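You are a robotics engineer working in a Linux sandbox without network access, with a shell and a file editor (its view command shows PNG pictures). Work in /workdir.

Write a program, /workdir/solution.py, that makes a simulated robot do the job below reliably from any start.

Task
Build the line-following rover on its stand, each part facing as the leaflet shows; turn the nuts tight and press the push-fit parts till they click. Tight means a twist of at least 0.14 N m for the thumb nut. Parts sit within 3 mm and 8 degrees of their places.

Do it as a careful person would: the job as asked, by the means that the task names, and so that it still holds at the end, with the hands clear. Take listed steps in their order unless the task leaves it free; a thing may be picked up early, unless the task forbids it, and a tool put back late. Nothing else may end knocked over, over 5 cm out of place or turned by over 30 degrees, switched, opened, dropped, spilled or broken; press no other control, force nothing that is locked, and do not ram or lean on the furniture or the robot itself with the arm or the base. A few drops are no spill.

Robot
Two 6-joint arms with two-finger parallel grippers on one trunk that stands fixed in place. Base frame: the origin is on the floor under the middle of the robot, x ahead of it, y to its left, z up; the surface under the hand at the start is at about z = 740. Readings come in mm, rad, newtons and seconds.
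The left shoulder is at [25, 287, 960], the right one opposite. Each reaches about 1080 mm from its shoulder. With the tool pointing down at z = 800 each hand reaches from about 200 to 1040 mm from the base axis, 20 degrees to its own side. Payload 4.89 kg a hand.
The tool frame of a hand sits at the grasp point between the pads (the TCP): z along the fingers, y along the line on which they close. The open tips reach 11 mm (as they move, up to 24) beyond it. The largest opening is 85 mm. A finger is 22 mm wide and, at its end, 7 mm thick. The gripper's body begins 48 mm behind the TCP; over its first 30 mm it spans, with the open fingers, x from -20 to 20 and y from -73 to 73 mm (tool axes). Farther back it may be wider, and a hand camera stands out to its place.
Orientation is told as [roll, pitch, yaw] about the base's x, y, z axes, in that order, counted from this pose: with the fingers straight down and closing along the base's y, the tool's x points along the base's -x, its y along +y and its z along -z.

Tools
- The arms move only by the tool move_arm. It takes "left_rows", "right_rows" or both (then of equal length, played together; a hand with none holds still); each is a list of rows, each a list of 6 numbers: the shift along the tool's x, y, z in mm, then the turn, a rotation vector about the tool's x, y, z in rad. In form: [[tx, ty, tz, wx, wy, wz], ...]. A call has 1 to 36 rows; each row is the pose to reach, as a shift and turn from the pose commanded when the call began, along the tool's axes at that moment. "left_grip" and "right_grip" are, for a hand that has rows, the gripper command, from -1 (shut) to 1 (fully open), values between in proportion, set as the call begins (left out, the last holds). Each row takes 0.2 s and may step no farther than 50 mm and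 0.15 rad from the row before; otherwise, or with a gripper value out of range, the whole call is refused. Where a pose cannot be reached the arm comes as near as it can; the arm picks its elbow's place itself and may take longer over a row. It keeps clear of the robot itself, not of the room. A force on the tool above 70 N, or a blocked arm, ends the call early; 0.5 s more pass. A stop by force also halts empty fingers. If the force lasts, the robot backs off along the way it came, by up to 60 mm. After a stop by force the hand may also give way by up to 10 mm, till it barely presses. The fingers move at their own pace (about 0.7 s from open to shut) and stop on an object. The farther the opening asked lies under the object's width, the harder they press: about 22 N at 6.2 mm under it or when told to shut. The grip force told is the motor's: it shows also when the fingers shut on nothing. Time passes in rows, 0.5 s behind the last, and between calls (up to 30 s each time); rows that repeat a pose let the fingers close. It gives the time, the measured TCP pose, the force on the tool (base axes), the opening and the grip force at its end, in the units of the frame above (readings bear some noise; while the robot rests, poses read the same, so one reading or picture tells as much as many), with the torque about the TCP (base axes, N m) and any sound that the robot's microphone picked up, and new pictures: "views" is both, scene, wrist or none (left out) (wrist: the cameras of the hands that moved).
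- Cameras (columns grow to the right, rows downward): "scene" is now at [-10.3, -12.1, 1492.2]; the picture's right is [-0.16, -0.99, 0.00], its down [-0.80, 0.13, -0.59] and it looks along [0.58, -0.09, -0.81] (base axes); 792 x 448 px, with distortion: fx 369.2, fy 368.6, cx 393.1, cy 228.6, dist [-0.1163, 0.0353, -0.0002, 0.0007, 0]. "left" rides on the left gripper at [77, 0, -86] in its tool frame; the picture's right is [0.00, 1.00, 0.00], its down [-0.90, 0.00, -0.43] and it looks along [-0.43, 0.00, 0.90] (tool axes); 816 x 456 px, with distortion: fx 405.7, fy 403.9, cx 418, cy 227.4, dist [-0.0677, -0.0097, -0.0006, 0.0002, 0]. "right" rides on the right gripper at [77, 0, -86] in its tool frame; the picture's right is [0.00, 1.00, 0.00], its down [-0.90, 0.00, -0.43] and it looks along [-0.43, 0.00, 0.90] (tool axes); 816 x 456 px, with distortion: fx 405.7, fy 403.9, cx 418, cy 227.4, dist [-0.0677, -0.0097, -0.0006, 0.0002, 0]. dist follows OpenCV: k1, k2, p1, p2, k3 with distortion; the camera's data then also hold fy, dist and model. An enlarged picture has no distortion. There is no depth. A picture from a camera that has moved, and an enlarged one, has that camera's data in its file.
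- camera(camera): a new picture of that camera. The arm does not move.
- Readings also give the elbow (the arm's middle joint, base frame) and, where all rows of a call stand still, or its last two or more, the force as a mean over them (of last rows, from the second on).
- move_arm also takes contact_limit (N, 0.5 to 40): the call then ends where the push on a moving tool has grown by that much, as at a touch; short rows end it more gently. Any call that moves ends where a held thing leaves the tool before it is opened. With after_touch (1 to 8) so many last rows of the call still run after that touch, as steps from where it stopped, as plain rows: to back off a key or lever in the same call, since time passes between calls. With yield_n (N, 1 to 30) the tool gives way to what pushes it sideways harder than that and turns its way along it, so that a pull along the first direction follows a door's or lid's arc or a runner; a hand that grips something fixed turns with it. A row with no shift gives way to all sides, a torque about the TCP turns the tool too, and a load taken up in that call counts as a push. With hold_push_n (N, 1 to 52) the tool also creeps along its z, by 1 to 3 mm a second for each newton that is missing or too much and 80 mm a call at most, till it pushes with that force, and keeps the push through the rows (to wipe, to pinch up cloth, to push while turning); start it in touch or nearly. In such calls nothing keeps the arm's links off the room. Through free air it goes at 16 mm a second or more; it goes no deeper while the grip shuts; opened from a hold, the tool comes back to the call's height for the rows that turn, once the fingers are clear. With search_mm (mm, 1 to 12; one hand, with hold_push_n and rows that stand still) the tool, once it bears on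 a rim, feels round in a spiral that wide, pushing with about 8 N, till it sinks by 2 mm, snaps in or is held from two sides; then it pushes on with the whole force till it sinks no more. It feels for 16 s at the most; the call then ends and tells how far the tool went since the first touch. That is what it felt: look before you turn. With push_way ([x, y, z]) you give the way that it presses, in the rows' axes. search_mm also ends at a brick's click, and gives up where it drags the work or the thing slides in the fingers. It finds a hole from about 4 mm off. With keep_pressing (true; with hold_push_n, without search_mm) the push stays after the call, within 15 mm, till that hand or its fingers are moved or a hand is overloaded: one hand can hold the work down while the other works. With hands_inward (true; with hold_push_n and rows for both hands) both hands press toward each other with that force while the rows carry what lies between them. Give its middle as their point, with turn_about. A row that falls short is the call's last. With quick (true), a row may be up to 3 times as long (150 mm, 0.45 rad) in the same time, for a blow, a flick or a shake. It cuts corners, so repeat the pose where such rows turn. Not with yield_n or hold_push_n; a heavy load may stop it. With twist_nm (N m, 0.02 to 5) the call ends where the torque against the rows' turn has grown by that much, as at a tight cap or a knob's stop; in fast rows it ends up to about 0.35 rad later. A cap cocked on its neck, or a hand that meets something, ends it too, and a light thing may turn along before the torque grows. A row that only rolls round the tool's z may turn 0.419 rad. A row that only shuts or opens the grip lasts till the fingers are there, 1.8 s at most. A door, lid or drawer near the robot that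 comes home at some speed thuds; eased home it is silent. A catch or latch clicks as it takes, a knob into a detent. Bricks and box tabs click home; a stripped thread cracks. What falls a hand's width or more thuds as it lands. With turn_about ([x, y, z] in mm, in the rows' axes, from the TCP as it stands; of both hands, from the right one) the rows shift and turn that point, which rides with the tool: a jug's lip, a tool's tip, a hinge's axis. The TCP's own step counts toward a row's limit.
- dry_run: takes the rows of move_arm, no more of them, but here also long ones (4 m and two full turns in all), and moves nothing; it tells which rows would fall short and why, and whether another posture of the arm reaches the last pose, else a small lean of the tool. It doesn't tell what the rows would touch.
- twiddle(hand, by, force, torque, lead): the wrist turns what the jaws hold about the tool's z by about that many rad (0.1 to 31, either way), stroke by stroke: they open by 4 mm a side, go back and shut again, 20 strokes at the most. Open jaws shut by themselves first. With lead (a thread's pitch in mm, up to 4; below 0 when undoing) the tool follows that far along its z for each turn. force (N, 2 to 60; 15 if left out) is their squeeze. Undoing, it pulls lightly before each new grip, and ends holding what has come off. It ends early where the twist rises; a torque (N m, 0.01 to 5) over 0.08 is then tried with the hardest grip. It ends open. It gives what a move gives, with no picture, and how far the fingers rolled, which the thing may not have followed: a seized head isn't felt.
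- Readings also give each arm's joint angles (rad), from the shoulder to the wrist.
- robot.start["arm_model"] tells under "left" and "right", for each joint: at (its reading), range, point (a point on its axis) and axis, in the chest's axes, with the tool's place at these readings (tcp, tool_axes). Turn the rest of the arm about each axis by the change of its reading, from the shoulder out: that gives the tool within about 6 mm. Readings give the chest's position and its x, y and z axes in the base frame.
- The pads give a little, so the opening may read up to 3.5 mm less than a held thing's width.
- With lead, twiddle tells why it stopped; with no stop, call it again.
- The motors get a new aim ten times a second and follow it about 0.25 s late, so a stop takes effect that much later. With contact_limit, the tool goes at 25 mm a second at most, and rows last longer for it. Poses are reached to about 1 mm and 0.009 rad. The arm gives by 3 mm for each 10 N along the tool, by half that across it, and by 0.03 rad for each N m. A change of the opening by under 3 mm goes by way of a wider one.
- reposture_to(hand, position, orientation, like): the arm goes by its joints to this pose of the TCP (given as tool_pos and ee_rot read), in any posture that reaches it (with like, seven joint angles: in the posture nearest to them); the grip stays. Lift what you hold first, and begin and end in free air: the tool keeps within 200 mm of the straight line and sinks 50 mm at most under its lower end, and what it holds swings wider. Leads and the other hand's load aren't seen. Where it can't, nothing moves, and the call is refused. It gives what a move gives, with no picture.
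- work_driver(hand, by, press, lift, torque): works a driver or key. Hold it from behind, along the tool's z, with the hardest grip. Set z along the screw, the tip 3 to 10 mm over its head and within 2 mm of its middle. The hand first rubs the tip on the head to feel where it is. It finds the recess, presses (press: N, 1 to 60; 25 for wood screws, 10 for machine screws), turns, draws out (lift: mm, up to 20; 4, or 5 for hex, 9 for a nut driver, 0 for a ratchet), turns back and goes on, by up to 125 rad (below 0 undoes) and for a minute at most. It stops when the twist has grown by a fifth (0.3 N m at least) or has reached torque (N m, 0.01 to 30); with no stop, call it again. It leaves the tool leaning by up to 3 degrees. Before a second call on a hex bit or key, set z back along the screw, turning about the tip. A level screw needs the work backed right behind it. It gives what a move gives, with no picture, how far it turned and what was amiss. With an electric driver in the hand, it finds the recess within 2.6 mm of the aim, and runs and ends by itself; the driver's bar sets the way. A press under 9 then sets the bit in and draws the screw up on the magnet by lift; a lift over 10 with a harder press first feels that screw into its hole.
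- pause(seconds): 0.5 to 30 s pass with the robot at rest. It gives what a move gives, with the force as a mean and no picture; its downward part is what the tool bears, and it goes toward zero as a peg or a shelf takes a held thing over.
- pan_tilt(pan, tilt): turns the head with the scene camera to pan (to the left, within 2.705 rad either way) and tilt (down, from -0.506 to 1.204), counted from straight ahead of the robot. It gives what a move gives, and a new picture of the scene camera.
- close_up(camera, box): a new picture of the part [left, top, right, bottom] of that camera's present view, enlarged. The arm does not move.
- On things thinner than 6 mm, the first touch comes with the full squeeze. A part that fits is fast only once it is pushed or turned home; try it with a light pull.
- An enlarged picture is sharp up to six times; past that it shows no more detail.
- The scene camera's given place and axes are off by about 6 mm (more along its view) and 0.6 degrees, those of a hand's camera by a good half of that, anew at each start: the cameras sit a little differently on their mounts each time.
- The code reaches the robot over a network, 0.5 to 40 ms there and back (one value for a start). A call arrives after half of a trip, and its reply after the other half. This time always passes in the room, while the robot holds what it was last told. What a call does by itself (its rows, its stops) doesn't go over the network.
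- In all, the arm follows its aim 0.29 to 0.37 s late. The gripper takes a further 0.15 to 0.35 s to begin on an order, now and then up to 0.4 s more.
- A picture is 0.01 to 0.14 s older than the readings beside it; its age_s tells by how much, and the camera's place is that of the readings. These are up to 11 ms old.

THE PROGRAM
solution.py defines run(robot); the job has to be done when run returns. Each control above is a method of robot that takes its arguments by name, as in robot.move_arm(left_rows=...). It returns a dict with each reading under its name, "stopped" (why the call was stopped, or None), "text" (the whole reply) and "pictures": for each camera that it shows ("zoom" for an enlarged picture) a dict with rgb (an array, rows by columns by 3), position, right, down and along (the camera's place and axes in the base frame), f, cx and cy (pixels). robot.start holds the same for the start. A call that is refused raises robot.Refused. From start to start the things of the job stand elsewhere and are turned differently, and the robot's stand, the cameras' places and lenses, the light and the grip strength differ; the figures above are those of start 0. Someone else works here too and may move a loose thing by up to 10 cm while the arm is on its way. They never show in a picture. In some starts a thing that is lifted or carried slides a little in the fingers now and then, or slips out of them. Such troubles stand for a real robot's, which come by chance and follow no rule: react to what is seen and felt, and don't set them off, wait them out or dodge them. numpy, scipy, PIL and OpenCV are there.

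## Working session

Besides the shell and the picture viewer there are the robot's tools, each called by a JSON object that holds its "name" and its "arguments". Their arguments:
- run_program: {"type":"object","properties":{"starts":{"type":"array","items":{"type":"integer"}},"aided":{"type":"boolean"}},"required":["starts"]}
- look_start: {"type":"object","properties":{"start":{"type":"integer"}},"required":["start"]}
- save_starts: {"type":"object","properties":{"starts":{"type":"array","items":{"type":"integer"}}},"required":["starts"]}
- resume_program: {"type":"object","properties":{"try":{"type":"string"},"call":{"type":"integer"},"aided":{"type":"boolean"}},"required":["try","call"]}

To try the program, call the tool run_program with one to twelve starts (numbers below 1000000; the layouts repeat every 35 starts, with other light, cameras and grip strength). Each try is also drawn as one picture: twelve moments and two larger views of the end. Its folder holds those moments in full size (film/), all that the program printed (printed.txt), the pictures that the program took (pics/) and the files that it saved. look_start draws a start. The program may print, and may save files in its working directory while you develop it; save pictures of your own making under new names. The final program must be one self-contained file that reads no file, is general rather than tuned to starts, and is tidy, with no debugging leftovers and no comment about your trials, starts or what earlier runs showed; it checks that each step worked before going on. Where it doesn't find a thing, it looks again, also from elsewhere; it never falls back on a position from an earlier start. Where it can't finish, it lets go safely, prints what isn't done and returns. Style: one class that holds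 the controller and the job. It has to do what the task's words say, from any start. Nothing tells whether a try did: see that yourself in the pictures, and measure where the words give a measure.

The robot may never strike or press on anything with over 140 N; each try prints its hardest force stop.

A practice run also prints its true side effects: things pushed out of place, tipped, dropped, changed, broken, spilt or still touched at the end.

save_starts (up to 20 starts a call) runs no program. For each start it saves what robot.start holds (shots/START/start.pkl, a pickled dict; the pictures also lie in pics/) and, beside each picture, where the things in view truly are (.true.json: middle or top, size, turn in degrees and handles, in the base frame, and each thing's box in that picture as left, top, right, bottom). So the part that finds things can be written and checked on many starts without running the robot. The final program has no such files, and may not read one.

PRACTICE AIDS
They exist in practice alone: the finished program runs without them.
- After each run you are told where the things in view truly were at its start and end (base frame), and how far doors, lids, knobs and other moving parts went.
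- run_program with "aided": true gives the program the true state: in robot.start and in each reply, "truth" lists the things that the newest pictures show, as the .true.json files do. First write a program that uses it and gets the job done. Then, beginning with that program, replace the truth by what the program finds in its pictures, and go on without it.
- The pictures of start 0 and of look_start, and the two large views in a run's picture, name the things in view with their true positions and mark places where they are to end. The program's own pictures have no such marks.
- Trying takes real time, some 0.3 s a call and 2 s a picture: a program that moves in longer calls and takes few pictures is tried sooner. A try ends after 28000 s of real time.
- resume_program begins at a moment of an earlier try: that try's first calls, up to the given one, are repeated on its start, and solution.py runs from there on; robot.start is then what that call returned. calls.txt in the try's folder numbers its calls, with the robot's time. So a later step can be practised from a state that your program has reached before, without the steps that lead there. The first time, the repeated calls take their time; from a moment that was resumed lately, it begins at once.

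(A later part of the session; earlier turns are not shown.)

View /workdir/tmp/m.png

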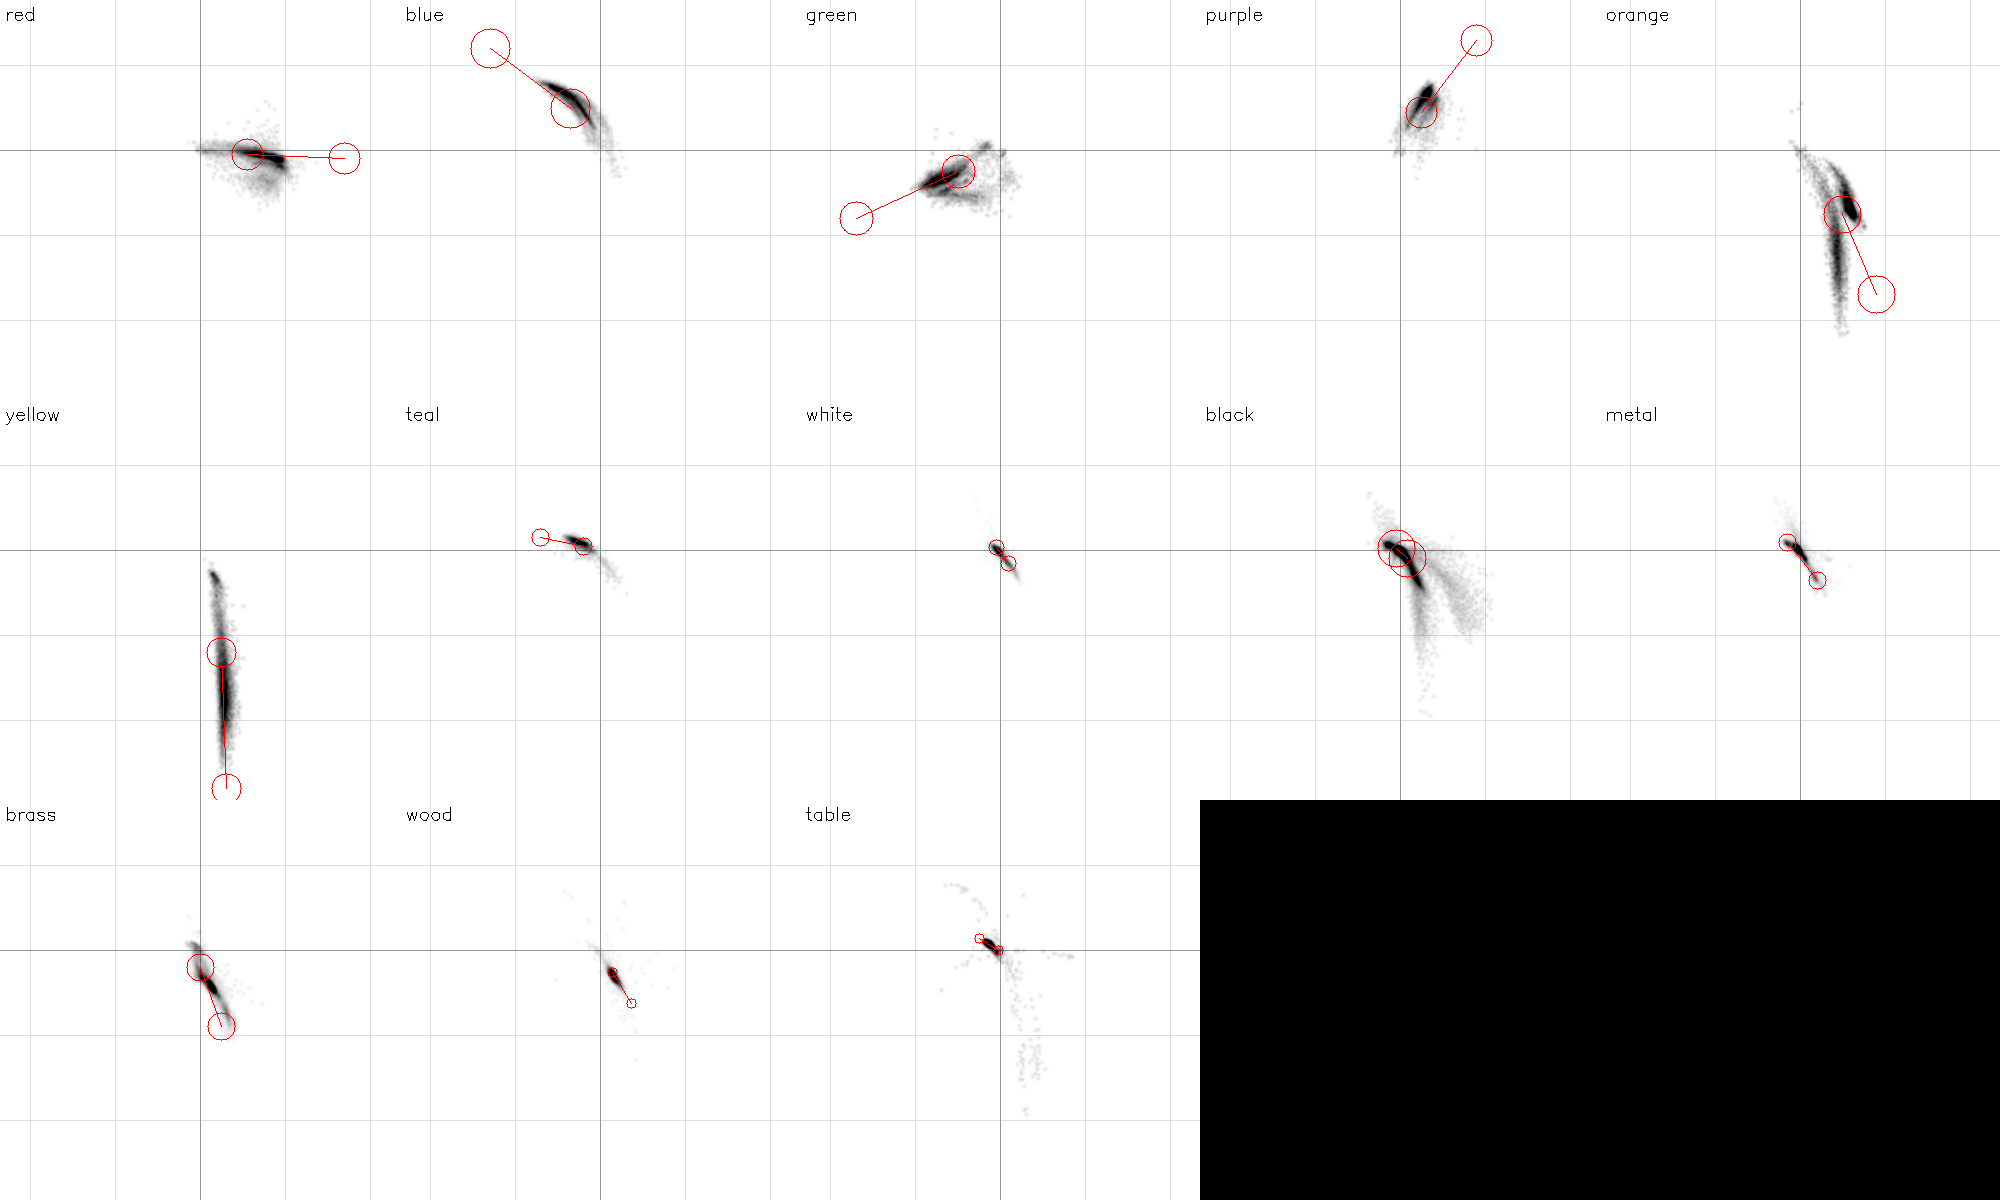

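```bash
cd /workdir && wc -l src/*.py && cat src/a_geom.py src/b_shape.py
```

```text
   66 src/a_geom.py
  149 src/b_shape.py
  163 src/c_parts.py
  145 src/d_arm.py
  410 src/e_vision.py
  726 src/f_job.py
 1659 total
"""Builds the line-following rover on its stand, step by step as the leaflet shows.

Lengths are in mm and angles in rad; a pose is a 4x4 matrix. The parts are found by
fitting their shapes to pictures, and seated by feel.
"""
import itertools
from types import SimpleNamespace as Record

import cv2
import numpy as np
from scipy.spatial.transform import Rotation

X, Y, Z = np.eye(3)


# ---------------------------------------------------------------- poses

def unit(v):
    v = np.asarray(v, float)
    return v / np.maximum(np.linalg.norm(v, axis=-1, keepdims=True), 1e-12)


def turn(vector):
    return Rotation.from_rotvec(vector).as_matrix()


def turn_vector(matrix):
    return Rotation.from_matrix(matrix).as_rotvec()


def pose(place=(0, 0, 0), axes=np.eye(3)):
    matrix = np.eye(4)
    matrix[:3, :3], matrix[:3, 3] = axes, place
    return matrix


def inverse(matrix):
    return pose(-matrix[:3, 3] @ matrix[:3, :3], matrix[:3, :3].T)


def apply(matrix, points):
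    return np.asarray(points, float) @ matrix[:3, :3].T + matrix[:3, 3]


def shifted(matrix, shift):
    return pose(matrix[:3, 3] + shift, matrix[:3, :3])


def between(a, b):
    """The smallest turn that takes direction a to direction b."""
    a, b = unit(a), unit(b)
    axis = np.cross(a, b)
    if np.linalg.norm(axis) < 1e-6 and a @ b < 0:
        return turn(np.pi * unit(np.cross(a, X if abs(a[0]) < 0.9 else Y)))
    return turn(unit(axis) * np.arctan2(np.linalg.norm(axis), a @ b))


def gap(a, b):
    """Distance and angle between two poses."""
    return np.linalg.norm(a[:3, 3] - b[:3, 3]), np.linalg.norm(turn_vector(a[:3, :3].T @ b[:3, :3]))


def downward(yaw=0.0, lean=0.0):
    """Tool axes with the fingers down; a positive lean turns the hand camera toward the vertical."""
    return turn(Z * yaw) @ turn(Y * lean) @ np.diag([-1.0, 1.0, -1.0])


# ---------------------------------------------------------------- shapes

COLOURS = ['any', 'red', 'blue', 'green', 'purple', 'orange', 'yellow', 'teal', 'white', 'black', 'metal', 'brass',
           'wood', 'table']
COLOUR = {name: i for i, name in enumerate(COLOURS)}


def box(colour, centre, size, rounding=0.0):
    return Record(colour=COLOUR[colour], centre=np.array(centre, float), half=np.array(size, float) / 2, axis=None,
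                  rounding=rounding)


def rod(colour, centre, axis, diameter, length, rounding=0.0):
    half = np.full(3, diameter / 2)
    half[axis] = length / 2
    return Record(colour=COLOUR[colour], centre=np.array(centre, float), half=half, axis=axis, rounding=rounding)


def frame(colour, centre, size, wall):
    """The four walls of a socket."""
    (x, y, z), (a, b, h) = centre, size
    return ([box(colour, (x, y + s * (b - wall) / 2, z), (a, wall, h)) for s in (1, -1)]
            + [box(colour, (x + s * (a - wall) / 2, y, z), (wall, b, h)) for s in (1, -1)])


def edges_of(solid, spacing):
    """Rows of (point, tangent, the two faces' normals, rounding) along a solid's edges; a rod's side has no faces."""
    rows, axes, r = [], np.eye(3), solid.rounding
    flat = int(np.argmin(solid.half)) if solid.half.min() < 0.2 else None

    def along(k):
        n = max(2, int(2 * solid.half[k] / spacing + 0.5))
        return ((np.arange(n) + 0.5) / n * 2 - 1) * (solid.half[k] - r)

    if solid.axis is None:
        for k, a, b in itertools.product(range(3), (1, -1), (1, -1)):
            i, j = (k + 1) % 3, (k + 2) % 3
            if k == flat or (i == flat and a < 0) or (j == flat and b < 0):
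                continue
            n1, n2 = a * axes[i], b * axes[j]
            core = solid.centre + n1 * (solid.half[i] - r) + n2 * (solid.half[j] - r)
            rows += [np.r_[core + t * axes[k], axes[k], n1, n2, r] for t in along(k)]
        return rows
    k, i, j = solid.axis, (solid.axis + 1) % 3, (solid.axis + 2) % 3
    n = max(12, 4 * int(np.pi * solid.half[i] / spacing / 2 + 0.5))
    for end, angle in itertools.product((1,) if flat == k else (1, -1), (np.arange(n) + 0.5) * 2 * np.pi / n):
        out = np.cos(angle) * axes[i] + np.sin(angle) * axes[j]
        core = solid.centre + end * axes[k] * (solid.half[k] - r) + out * (solid.half[i] - r)
        rows.append(np.r_[core, np.cross(axes[k], out), end * axes[k], out, r])
    if flat != k:
        rows += [np.r_[solid.centre + t * axes[k], s * axes[k], np.zeros(6), solid.half[i]]
                 for s in (1, -1) for t in along(k)]
    return rows


def shape(solids, spacing=2.0):
    """A body made of axis-aligned boxes and rods."""
    edges = [edges_of(solid, spacing) for solid in solids]
    centre, half = np.array([s.centre for s in solids]), np.array([s.half for s in solids])
    low, high = (centre - half).min(0), (centre + half).max(0)
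    return Record(solids=solids, spacing=spacing, skin=skin(solids, 1.5 * spacing), centre=centre, half=half, colour=np.array([s.colour for s in solids]),
                  edges=np.concatenate(edges), owner=np.repeat(np.arange(len(solids)), [len(e) for e in edges]),
                  low=low, high=high, corners=np.array(list(itertools.product(*zip(low, high)))))


def cast(body, origin, rays):
    """For each solid of the body and each ray, how far along the ray it is met (inf if not)."""
    rays = np.where(np.abs(rays) < 1e-9, 1e-9, rays).T
    origin = np.reshape(np.transpose(origin), (3, -1))
    slope = 1 / rays
    depth = np.empty((len(body.solids), rays.shape[1]))
    for n, solid in enumerate(body.solids):
        start = origin - solid.centre[:, None]
        if solid.axis is None:
            middle, reach = -start * slope, solid.half[:, None] * np.abs(slope)
            near, far = (middle - reach).max(0), (middle + reach).min(0)
        else:
            k, i, j = solid.axis, (solid.axis + 1) % 3, (solid.axis + 2) % 3
            a, b = rays[i] ** 2 + rays[j] ** 2, start[i] * rays[i] + start[j] * rays[j]
            square = b * b - a * (start[i] ** 2 + start[j] ** 2 - solid.half[i] ** 2)
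            root = np.sign(square) * np.sqrt(np.abs(square))
            middle, reach = -start[k] * slope[k], solid.half[k] * np.abs(slope[k])
            near, far = np.maximum((-b - root) / a, middle - reach), np.minimum((root - b) / a, middle + reach)
        depth[n] = np.where((near <= far) & (far > 0), near, np.inf)
    return depth


def outline(body, eye):
    """The edge points of a body that show from the eye, with outward directions and the colours on either side."""
    core, tangent, n1, n2, r = np.split(body.edges, [3, 6, 9, 12], axis=1)
    sight = unit(core - eye)
    facing1, facing2 = (n1 * sight).sum(1), (n2 * sight).sum(1)
    side = ~n1.any(1)
    crease = (facing1 < 0) & (facing2 < 0)
    out = unit(np.cross(tangent, sight))
    out *= np.where(((n1 + n2) * out).sum(1) < 0, -1, 1)[:, None]
    thin = body.half[body.owner].min(1) < 0.2
    out = np.where((thin & crease)[:, None], out * np.sign((np.where(
        body.half[body.owner].argmin(1)[:, None] == np.abs(n1).argmax(1)[:, None], n2, n1) * out).sum(1))[:, None], out)
    points = core + r * np.where(crease[:, None], (n1 + n2) * np.sqrt(0.5), out)
    crease &= ~thin
    index = np.nonzero(side | (facing1 < 0) | (facing2 < 0))[0]
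    offset = points[index] + 0.3 * out[index] * ~crease[index, None] - eye
    depth = cast(body, eye, unit(offset))
    depth[body.owner[index], np.arange(len(index))] = np.inf
    nearest, far = depth.min(0), np.linalg.norm(offset, axis=1)
    inner = body.colour[body.owner[index]]
    outer = np.where(crease[index], inner, np.where(np.isinf(nearest), 0, body.colour[depth.argmin(0)]))
    keep = (nearest > far - 0.6) & ((inner != outer) | (crease[index] & (nearest > far + 0.3)))
    index = index[keep]
    return Record(index=index, points=points[index], out=out[index], inner=inner[keep], outer=outer[keep],
                  crease=crease[index])


def skin(solids, spacing):
    """Points all over the surfaces of some solids."""
    points = []
    for solid in solids:
        lines = [np.linspace(-1, 1, int(2 * h / spacing) + 2) for h in solid.half]
        faces = [np.stack(np.meshgrid(*[[-1, 1] if i == k else line for i, line in enumerate(lines)]), -1).reshape(-1, 3)
                 for k in range(3)]
        grid = np.concatenate(faces)
        if solid.axis is not None:
            across = np.arange(3) != solid.axis
            grid[:, across] = unit(grid[:, across]) * np.abs(grid[:, across]).max(1, keepdims=True)
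        points.append(solid.centre + grid * solid.half)
    return np.concatenate(points)


def distance(solids, points):
    """How far each point lies outside the solids; inside it is negative."""
    nearest = np.full(len(points), np.inf)
    for solid in solids:
        offset = np.abs(points - solid.centre).T
        beyond = offset - solid.half[:, None]
        if solid.axis is not None:
            i, j = (solid.axis + 1) % 3, (solid.axis + 2) % 3
            beyond = np.stack([beyond[solid.axis], np.hypot(offset[i], offset[j]) - solid.half[i]])
        nearest = np.minimum(nearest, np.sqrt((np.maximum(beyond, 0) ** 2).sum(0)) + np.minimum(beyond.max(0), 0))
    return nearest


def moved(solids, place):
    """The same solids at a pose whose axes are square to theirs."""
    swap = np.abs(np.round(place[:3, :3]))
    return [Record(colour=s.colour, centre=apply(place, s.centre), half=swap @ s.half, rounding=s.rounding,
                   axis=None if s.axis is None else int(swap[:, s.axis].argmax())) for s in solids]
```

```bash
cd /workdir && cat src/c_parts.py src/d_arm.py
```

```text
# ---------------------------------------------------------------- the kit
# Every part is described as it sits on the finished rover: x to the back, y to the left, z up.

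UP, ALL_WAYS = [Z], [Z, -Z, X, -X, Y, -Y]
HALF_TURN = {name: pose(axes=turn(np.pi * axis)) for name, axis in zip('xyz', (X, Y, Z))}


def hold(centre, across, width, face, depth):
    """A way to grip: its middle, the line of closing, the width, the size of the face that the pads may touch,
    and how far past the middle the tips go at best."""
    lines = [np.linspace(-size / 2, size / 2, 11 if size else 1) for size in face]
    return Record(centre=np.array(centre, float), across=across, width=width, depth=depth,
                  touch=np.array(list(itertools.product(*lines))))


def kind(name, solids, rests, holds=(), colour='any', spin=None, flip=None, engage=0.0, push=0.0, lean=0.55,
         spacing=2.0):
    """A sort of thing.

    It may rest with any of `rests` pointing up, looks the same when turned about axis `spin` or by half a turn
    about axis `flip`, first meets its seat `engage` short of home, and goes home with a force of `push` while the
    gripper leans by `lean` at most.
    """
    return Record(name=name, body=shape(solids, spacing), rests=[unit(up) for up in rests], holds=holds,
                  colour=COLOUR[colour], spin=spin, flips=[pose()] + ([HALF_TURN[flip]] if flip else []),
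                  engage=engage, push=push, lean=lean)


def motor(colour, side):
    solids = [box(colour, (-6, 0, 0), (43.6, 21.6, 22.1), 1), box('metal', (21.8, 0, 0), (12, 21.4, 22.2), 1.3),
              box('white', (-6.1, 0, 11.1), (36.1, 13, 0.1)), rod('brass', (11.9, side * 13.5, 0), 1, 8.8, 5.4),
              rod('metal', (11.9, side * 19.8, 0), 1, 4.95, 18, 0.5)]
    holds = [hold((x, 0, 0), Y, 21.6, (22, 0, 19), 2) for x in (-7.5, -15)]
    holds += [hold((-7.5, 0, 0), Z, 22, (22, 18, 0), 2), hold((0, 0, 0), X, 55.6, (0, 18, 19), 2)]
    return kind(colour + ' motor', solids, [Z, -Z, X, -X, side * Y, (0.4, -side * 0.9, 0)], holds, colour,
                engage=5, push=22)


RED_MOTOR, BLUE_MOTOR = motor('red', 1), motor('blue', -1)
WHEEL = kind('wheel', [rod('black', (0, 0, 0), 1, 56.2, 18, 3.2), rod('yellow', (0, 9, 0), 1, 44.1, 0.1),
                       rod('yellow', (0, -9, 0), 1, 44.1, 0.1), rod('yellow', (0, 8, 0), 1, 14, 6),
                       rod('black', (0, 11, 0), 1, 5.6, 0.1)],
             [Z, Y, -Y], [hold((0, -3, 0), X, 56, (0, 8, 0), 6)], 'yellow', spin=1, engage=12.6, push=14, lean=0.85)
CELL = kind('cell', [rod('purple', (6.25, 0, 0), 0, 17.95, 52.5, 1.4), rod('red', (-25.75, 0, 0), 0, 17.95, 11.5, 1.4),
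                     rod('metal', (32.5, 0, 0), 0, 13.8, 0.1), rod('metal', (-31.8, 0, 0), 0, 6, 0.6)],
            [Z, X, -X], [hold((x, 0, 0), Y, 18, (30, 0, 0), 4.5) for x in (0, 12, -12)], 'purple',
            spin=0, engage=14, push=27)
SENSOR = kind('line sensor', [box('green', (0, 0, 0), (22, 16, 20.6), 2.1), rod('white', (0, 0, 10.7), 2, 5.85, 0.8)],
              ALL_WAYS, [hold((0, 0, 0), Y, 16, (18, 0, 17), 1), hold((0, 0, 0), X, 22, (0, 12, 17), 1),
                         hold((0, 0, 0.4), Z, 21, (4, 4, 0), 4)],
              'green', flip='z', engage=6, push=22)
SPACER = kind('spacer', [rod('white', (0, 0, 0), 2, 12, 29.7), rod('any', (0, 0, 14.85), 2, 5.65, 0.1),
                         rod('any', (0, 0, -14.85), 2, 5.65, 0.1)],
              [Z, X], [hold((0, 0, 5), Y, 12, (0, 0, 18), 4), hold((0, 0, -2), Y, 12, (0, 0, 24), 2)], 'white',
              spin=2, flip='x', engage=45, spacing=1.5)
DECK = kind('deck', [box('orange', (0, 0, -2), (99.8, 115.7, 4))]
            + frame('black', (20, 0, 2.95), (46.8, 56.7, 5.9), 2.5) + frame('black', (-36, 0, 5.9), (14.5, 24.7, 11.8), 2.4)
            + [rod('any', (x, side * y, 0), 2, 5.8, 0.1) for x, y in ((-38, 44), (38, 49)) for side in (1, -1)],
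            UP, [hold((20, 0, 3), Y, 57, (40, 0, 6), 2), hold((-36, 0, 6), Y, 25, (14, 0, 12), 4),
                 hold((20, 0, 3), X, 47, (0, 40, 6), 2), hold((-36, 0, 6), X, 15, (0, 24, 12), 4)], 'orange',
            engage=15, spacing=3.0)
NUT = kind('thumb nut', [rod('brass', (0, 0, 1.8), 2, 19.1, 9), rod('brass', (0, 0, -4.5), 2, 14.8, 3.6),
                         rod('any', (0, 0, 6.3), 2, 5.7, 0.1), rod('any', (0, 0, -6.3), 2, 5.7, 0.1)],
           [Z, -Z, X], [hold((0, 0, 1.8), Y, 21, (0, 0, 9), 0.5)], 'brass', spin=2, engage=11, lean=0.05, spacing=1.5)
CONTROLLER = kind('controller', [box('teal', (0, 0, 0), (39.9, 49.7, 19.4), 2.2), box('white', (7, 0, 9.7), (13, 34, 0.1)),
                                 rod('green', (-11, 0, 10.2), 2, 7.7, 1)],
                  ALL_WAYS, [hold((0, 0, 0), Y, 50, (36, 0, 15), 1), hold((0, 0, 0), X, 40, (0, 46, 15), 1),
                             hold((0, 0, 0), Z, 19, (36, 46, 0), 1)], 'teal', engage=6, push=22)
SONAR = kind('sonar', [box('blue', (0, 0, 0), (12, 44, 25.2), 2), box('black', (0, 0, -18.7), (7.5, 17.8, 12.3), 0.6)]
             + [rod('metal', (-9.75, y, -0.15), 0, 16, 7.5, 0.5) for y in (12, -12)]
             + [rod('black', (-13.5, y, -0.15), 0, 12.2, 0.1) for y in (12, -12)],
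             ALL_WAYS, [hold((0, 0, 0), Y, 44, (10, 0, 22), 3), hold((-3.75, 0, 0), X, 19.5, (0, 22, 8), 4)],
             'blue', engage=12, push=22, lean=0.85)
MAST = kind('mast', [rod('metal', (0, 0, -33.5), 2, 8, 13, 0.6), rod('black', (0, 0, -3.7), 2, 13.6, 46.6, 0.8),
                     rod('orange', (0, 0, 27.2), 2, 21.8, 15.2, 0.7), rod('orange', (0, 0, 34.5), 2, 17.9, 11.5, 2.8)],
            [Z, (1, 0, -0.11)], [hold((0, 0, 27), Y, 22, (0, 0, 14), 6), hold((0, 0, 3), Y, 14, (0, 0, 24), 4)],
            'orange', spin=2, engage=12.5, push=22, lean=1.1)

STUDS = [(-53, 44), (-53, -44), (23, 49), (23, -49)]
CHASSIS = kind('chassis', [box('metal', (0, 0, -1.5), (199.6, 115.4, 3)), rod('black', (80.1, 0, 6.3), 2, 15.6, 12.6),
                           rod('any', (80.1, 0, 12.6), 2, 8.6, 0.1), box('black', (-7, 0, 1), (72.5, 59.6, 2))]
               + [box('black', (x, 0, 7.85), (2.7, 59.6, 15.7)) for x in (-41.9, 27.9)]
               + [rod('metal', (x, y, 22.4), 2, 4.8, 44.8, 0.5) for x, y in STUDS]
               + [solid for side, colour in ((1, 'red'), (-1, 'blue')) for solid in
                  frame('black', (67.1, side * 43, 2.45), (62.8, 28.7, 4.9), 2.7)
                  + frame('black', (-83.1, side * 26, 2.95), (28.8, 22.8, 5.9), 2.7)
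                  + [box(colour, (67.1, side * 43, 0.1), (53.8, 19.8, 0.1)), box('red', (-30.8, side * 17, 2.1), (12.3, 12.3, 0.1))]
                  + [box('black', (x, side * y, 5.6), (9.4, 2.65, 11.2)) for x in (-31, 17) for y in (6.1, 27.9)]],
               UP, colour='black', spacing=3.0)
STAND = kind('stand', [box('any', (0, 0, -30.5), (219, 150, 3)), box('any', (0, 0, -17), (208, 124, 27))], UP, spacing=3.0)
TABLE_BELOW_CHASSIS = 32.0


def board(side, fixtures):
    cradle = [box('wood', (55, -side * 89 + y, 4), (50, 3, 8)) for y in (13, -13)]
    return kind('board', [box('wood', (0, 0, -4), (220, 260, 8))] + cradle + fixtures, UP, colour='wood', spacing=3.0)


BOARDS = {1: board(1, [rod('wood', (63, y, 5), 2, 4.5, 10) for y in (-26, 16, 58, 100)]
                   + [box('wood', (-52, y, 2), (40, 3, 4)) for y in (-25, -6, 30, 49)]),
          -1: board(-1, [rod('wood', (-7, -51, 6), 2, 19, 12), rod('any', (-7, -51, 12), 2, 9, 0.1),
                         box('wood', (-75, -51, 4), (15, 25, 8))])}
DECK_REST = kind('deck rest', [box('wood', (0, y, 0), (89.5, 9.6, 11.6)) for y in (30, -30)]
                 + [box('wood', (0, 0, -3.6), (11.6, 50.4, 4.4))], UP, colour='wood', flip='z', spacing=3.0)
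LEAFLET = kind('leaflet', [box('white', (0, 0, 0), (3, 426, 303))], [(-0.5, 0, 0.866)], colour='white', spacing=8.0)


def seat(part, place, axes=np.eye(3), way=-Z, on='chassis'):
    """Where a part belongs on the chassis or on the deck, and the way it goes in."""
    return Record(kind=part, pose=pose(place, axes), way=way, on=on)


STEPS = ([seat(RED_MOTOR, (67.1, 43, 11.2)), seat(BLUE_MOTOR, (67.1, -43, 11.2)),
          seat(WHEEL, (79, 70.2, 11.2), turn(np.pi * Z), -Y), seat(WHEEL, (79, -70.2, 11.2), way=Y)]
         + [seat(CELL, (-7, y, 11)) for y in (17, -17)] + [seat(SENSOR, (-83.1, y, 10.1)) for y in (26, -26)]
         + [seat(SPACER, (x, y, 15)) for x, y in STUDS] + [seat(DECK, (-15, 0, 34))]
         + [seat(NUT, (x, y, 40.3)) for x, y in STUDS]
         + [seat(CONTROLLER, (20, 0, 9.5), on='deck'), seat(SONAR, (-36, 0, 24.9), on='deck'), seat(MAST, (80.1, 0, 40))])


def look_alikes(part, place, step=np.pi / 12):
    """All the poses in which the part is the same as at this one."""
    if part.spin is None:
        return [place @ flip for flip in part.flips]
    axis = np.eye(3)[part.spin]
    level = np.cross(Z, place[:3, part.spin]) @ place[:3, :3]
    if np.linalg.norm(level) > 0.05:
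        place = place @ pose(axes=between(part.holds[0].across, level * np.sign(level @ part.holds[0].across + 1e-9)))
    return [place @ pose(axes=turn(axis * angle)) @ flip
            for flip in part.flips for angle in np.arange(0, 2 * np.pi - 1e-6, step)]


def difference(part, a, b):
    """Distance and angle between two poses of a part, its symmetry aside."""
    if part.spin is None:
        return min((gap(a @ flip, b) for flip in part.flips), key=lambda g: g[1])
    along = max((a @ flip)[:3, part.spin] @ b[:3, part.spin] for flip in part.flips)
    return gap(a, b)[0], np.arccos(np.clip(along, -1, 1))


def nearest_alike(part, place, like):
    """The look-alike of a pose that is turned least from another."""
    place = max((place @ flip for flip in part.flips), key=lambda p: -gap(p, like)[1] if part.spin is None
                else p[:3, part.spin] @ like[:3, part.spin])
    if part.spin is None:
        return place
    return pose(place[:3, 3], between(like[:3, part.spin], place[:3, part.spin]) @ like[:3, :3])


def lowest(body, axes):
    """How far the body reaches below its origin when turned so."""
    return -(body.skin @ axes[2]).min()


def thing(part, place):
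    """A thing of some kind at a pose in the room."""
    return Record(kind=part, body=part.body, pose=place)


def size_of(body):
    return np.linalg.norm(body.skin, axis=1).max()


# ---------------------------------------------------------------- the arms

SIDE = {'left': 1, 'right': -1}
OPEN = 85.0
HAND_CAMERA = pose((77, 0, -86), np.array([[0, 1, 0], [-0.9026, 0, -0.4305], [-0.4305, 0, 0.9026]]).T)
WRIST_RANGE = 2.95


def tip(width):
    """How far the finger tips reach past the grasp point at an opening."""
    return np.sqrt(57.13 ** 2 - (37.57 - (OPEN - width) / 2) ** 2) - 32.74


def fingers(inner, outer=None):
    """The room that the fingers take at an opening, or while they move between two."""
    outer = inner if outer is None else outer
    end, start = tip(inner), tip(outer)

    def pair(half, near, far, top, bottom):
        near, far = inner / 2 + near, outer / 2 + far
        return [box('black', (0, side * (near + far) / 2, (start - top + end - bottom) / 2),
                    (2 * half, far - near, end - bottom - start + top)) for side in (1, -1)]

    return pair(11, 0, 7.5, 38, 0) + pair(7, 7, 14, 42, 6) + pair(19.5, 0, 33, 55, 39)


def gripper(inner, outer):
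    """The room that the whole gripper takes."""
    knee = tip(inner) - 52
    return fingers(inner, outer) + [
        box('black', (0, 0, (knee - 95) / 2), (40, 135 + 16 * outer / OPEN, knee + 95)),
        rod('black', (0, 0, -135), 2, 76, 110), box('black', (67, 0, -95.5), (58, 40, 35)),
        box('black', (-44, 0, -99), (22, 34, 42)), rod('black', (0, 0, -245), 2, 125, 120)]


def posture(hand, tool):
    """How the arm stands for a tool pose: the last joint's angle, the reach to spare, and points along the wrist."""
    mirror = np.array([1, -SIDE[hand], 1])
    place, across, along = tool[:3, 3] * mirror, tool[:3, 0] * mirror, tool[:3, 2] * mirror
    shoulder = np.array([60, -420, 960])
    wrist = place - 242 * along - shoulder
    pan = np.arctan2(wrist[1], wrist[0]) - np.arcsin(134 / max(np.hypot(wrist[0], wrist[1]), 135))
    aside = np.array([-np.sin(pan), np.cos(pan), 0])
    link = unit(np.cross(along, aside))
    forearm_end = wrist - 100 * link - 134 * aside
    reach = np.linalg.norm(forearm_end)
    spare = min(817 - reach, reach - 200, 400 * (0.85 - abs(along @ aside)), 400 * (0.9 - link[2]),
                wrist[0] - 190, 720 - wrist[1])
    roll = np.arctan2(np.cross(-link, across) @ along, -link @ across)
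    joints = np.array([wrist, wrist - 100 * link, forearm_end])
    return Record(roll=-SIDE[hand] * roll, spare=spare, joints=(joints + shoulder) * mirror)


def reachable(hand, tool, spare=12):
    stance = posture(hand, tool)
    return stance.spare > spare and abs(stance.roll) < WRIST_RANGE and tool[1, 3] * SIDE[hand] > -280


def path(hand, start, end, stride=40.0):
    """Poses along the straight line between two, turning the way that the last joint allows."""
    swing = turn_vector(between(start[:3, 2], end[:3, 2]))
    first, last = posture(hand, start).roll, posture(hand, end).roll

    def at(share):
        tool = pose(start[:3, 3] + share * (end[:3, 3] - start[:3, 3]), turn(share * swing) @ start[:3, :3])
        return tool @ pose(axes=turn(Z * (first + share * (last - first) - posture(hand, tool).roll)))

    count = int(max(gap(start, end)[0] / stride, abs(last - first) / 0.13, np.linalg.norm(swing) / 0.13)) + 1
    while True:
        poses = [at(share) for share in np.arange(1, count) / count] + [end]
        if count > 100 or all(gap(a, b)[1] < 0.135 for a, b in zip([start] + poses, poses)):
            return poses
        count += 1 + count // 5


def nearest(solids, place, points, most):
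    """How near the points come to some solids at a pose, up to `most`."""
    local = (points - place[:3, 3]) @ place[:3, :3]
    x, y, z = local.T
    for solid in solids:
        (a, b, c), (da, db, dc) = solid.centre, solid.half + max(most, 0)
        slab = np.nonzero(np.abs(z - c) < dc)[0]
        close = slab[(np.abs(x[slab] - a) < da) & (np.abs(y[slab] - b) < db)]
        if len(close):
            most = min(most, distance([solid], local[close]).min())
    return most


def clearance(hand, tool, opening, points, floor, load=None, most=25):
    """How near the arm, with its fingers between two openings and with its load, comes to the points or the floor."""
    solids, joints = gripper(*opening), posture(hand, tool).joints
    bottom = tool[2, 3] + min(s.centre @ tool[2, :3] - s.half @ np.abs(tool[2, :3]) for s in solids)
    wrist_bottom = joints[:, 2].min() - 65
    most = min(most, bottom - floor, wrist_bottom - floor)
    if load:
        place = tool @ load.pose
        load_bottom = apply(place, load.body.corners)[:, 2].min()
        most = nearest(load.body.solids, place, points[points[:, 2] > load_bottom - most], min(most, load_bottom - floor))
    high = points[points[:, 2] > wrist_bottom - most]
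    most = min(most, np.linalg.norm(high[:, None] - joints, axis=2).min(initial=200) - 65)
    return nearest(solids, tool, points[points[:, 2] > bottom - most], most)


def grips(part):
    """The ways to hold a part that keep the gripper off it, each with the tool's pose in the part's frame and a cost."""
    found = []
    for rank, way in enumerate(part.holds):
        for sign, angle, less in itertools.product((1, -1), np.arange(24) * np.pi / 12, (0, 1.5, 3, 5, 7, 9)):
            across, depth = sign * way.across, way.depth - less
            along = turn(across * angle) @ np.roll(way.across, 1)
            axes = np.c_[np.cross(across, along), across, along]
            touch = way.touch @ axes
            bite = np.minimum(depth - touch[:, 2], 11 - np.abs(touch[:, 0])).max()
            tool = pose(way.centre + along * (depth - tip(way.width)), axes)
            if bite >= 2 and nearest(gripper(way.width + 2, way.width + 8), tool, part.body.skin, 1) > 0.4:
                found.append(Record(tool=tool, width=way.width, cost=0.3 * rank + 0.15 * less + 0.5 * max(4 - bite, 0)))
    return found


def lean_of(tool):
    """How far the fingers point away from straight down."""
    return np.arccos(np.clip(-tool[..., 2, 2], -1, 1))


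def slope_of(tool):
    """How far the line of closing is from level."""
    return np.abs(tool[..., 2, 1])


def cheapest(options, extra, patience=8):
    """The least total and its option among (cost, option) pairs.

    `extra` is slow, so it is asked only if need be, and only `patience` more times once an option works.
    """
    least, best = np.inf, None
    for cost, option in sorted(options, key=lambda pair: pair[0]):
        patience -= best is not None
        if cost >= least or patience < 0:
            break
        total = cost + extra(option)
        if total < least:
            least, best = total, option
    return least, best
```

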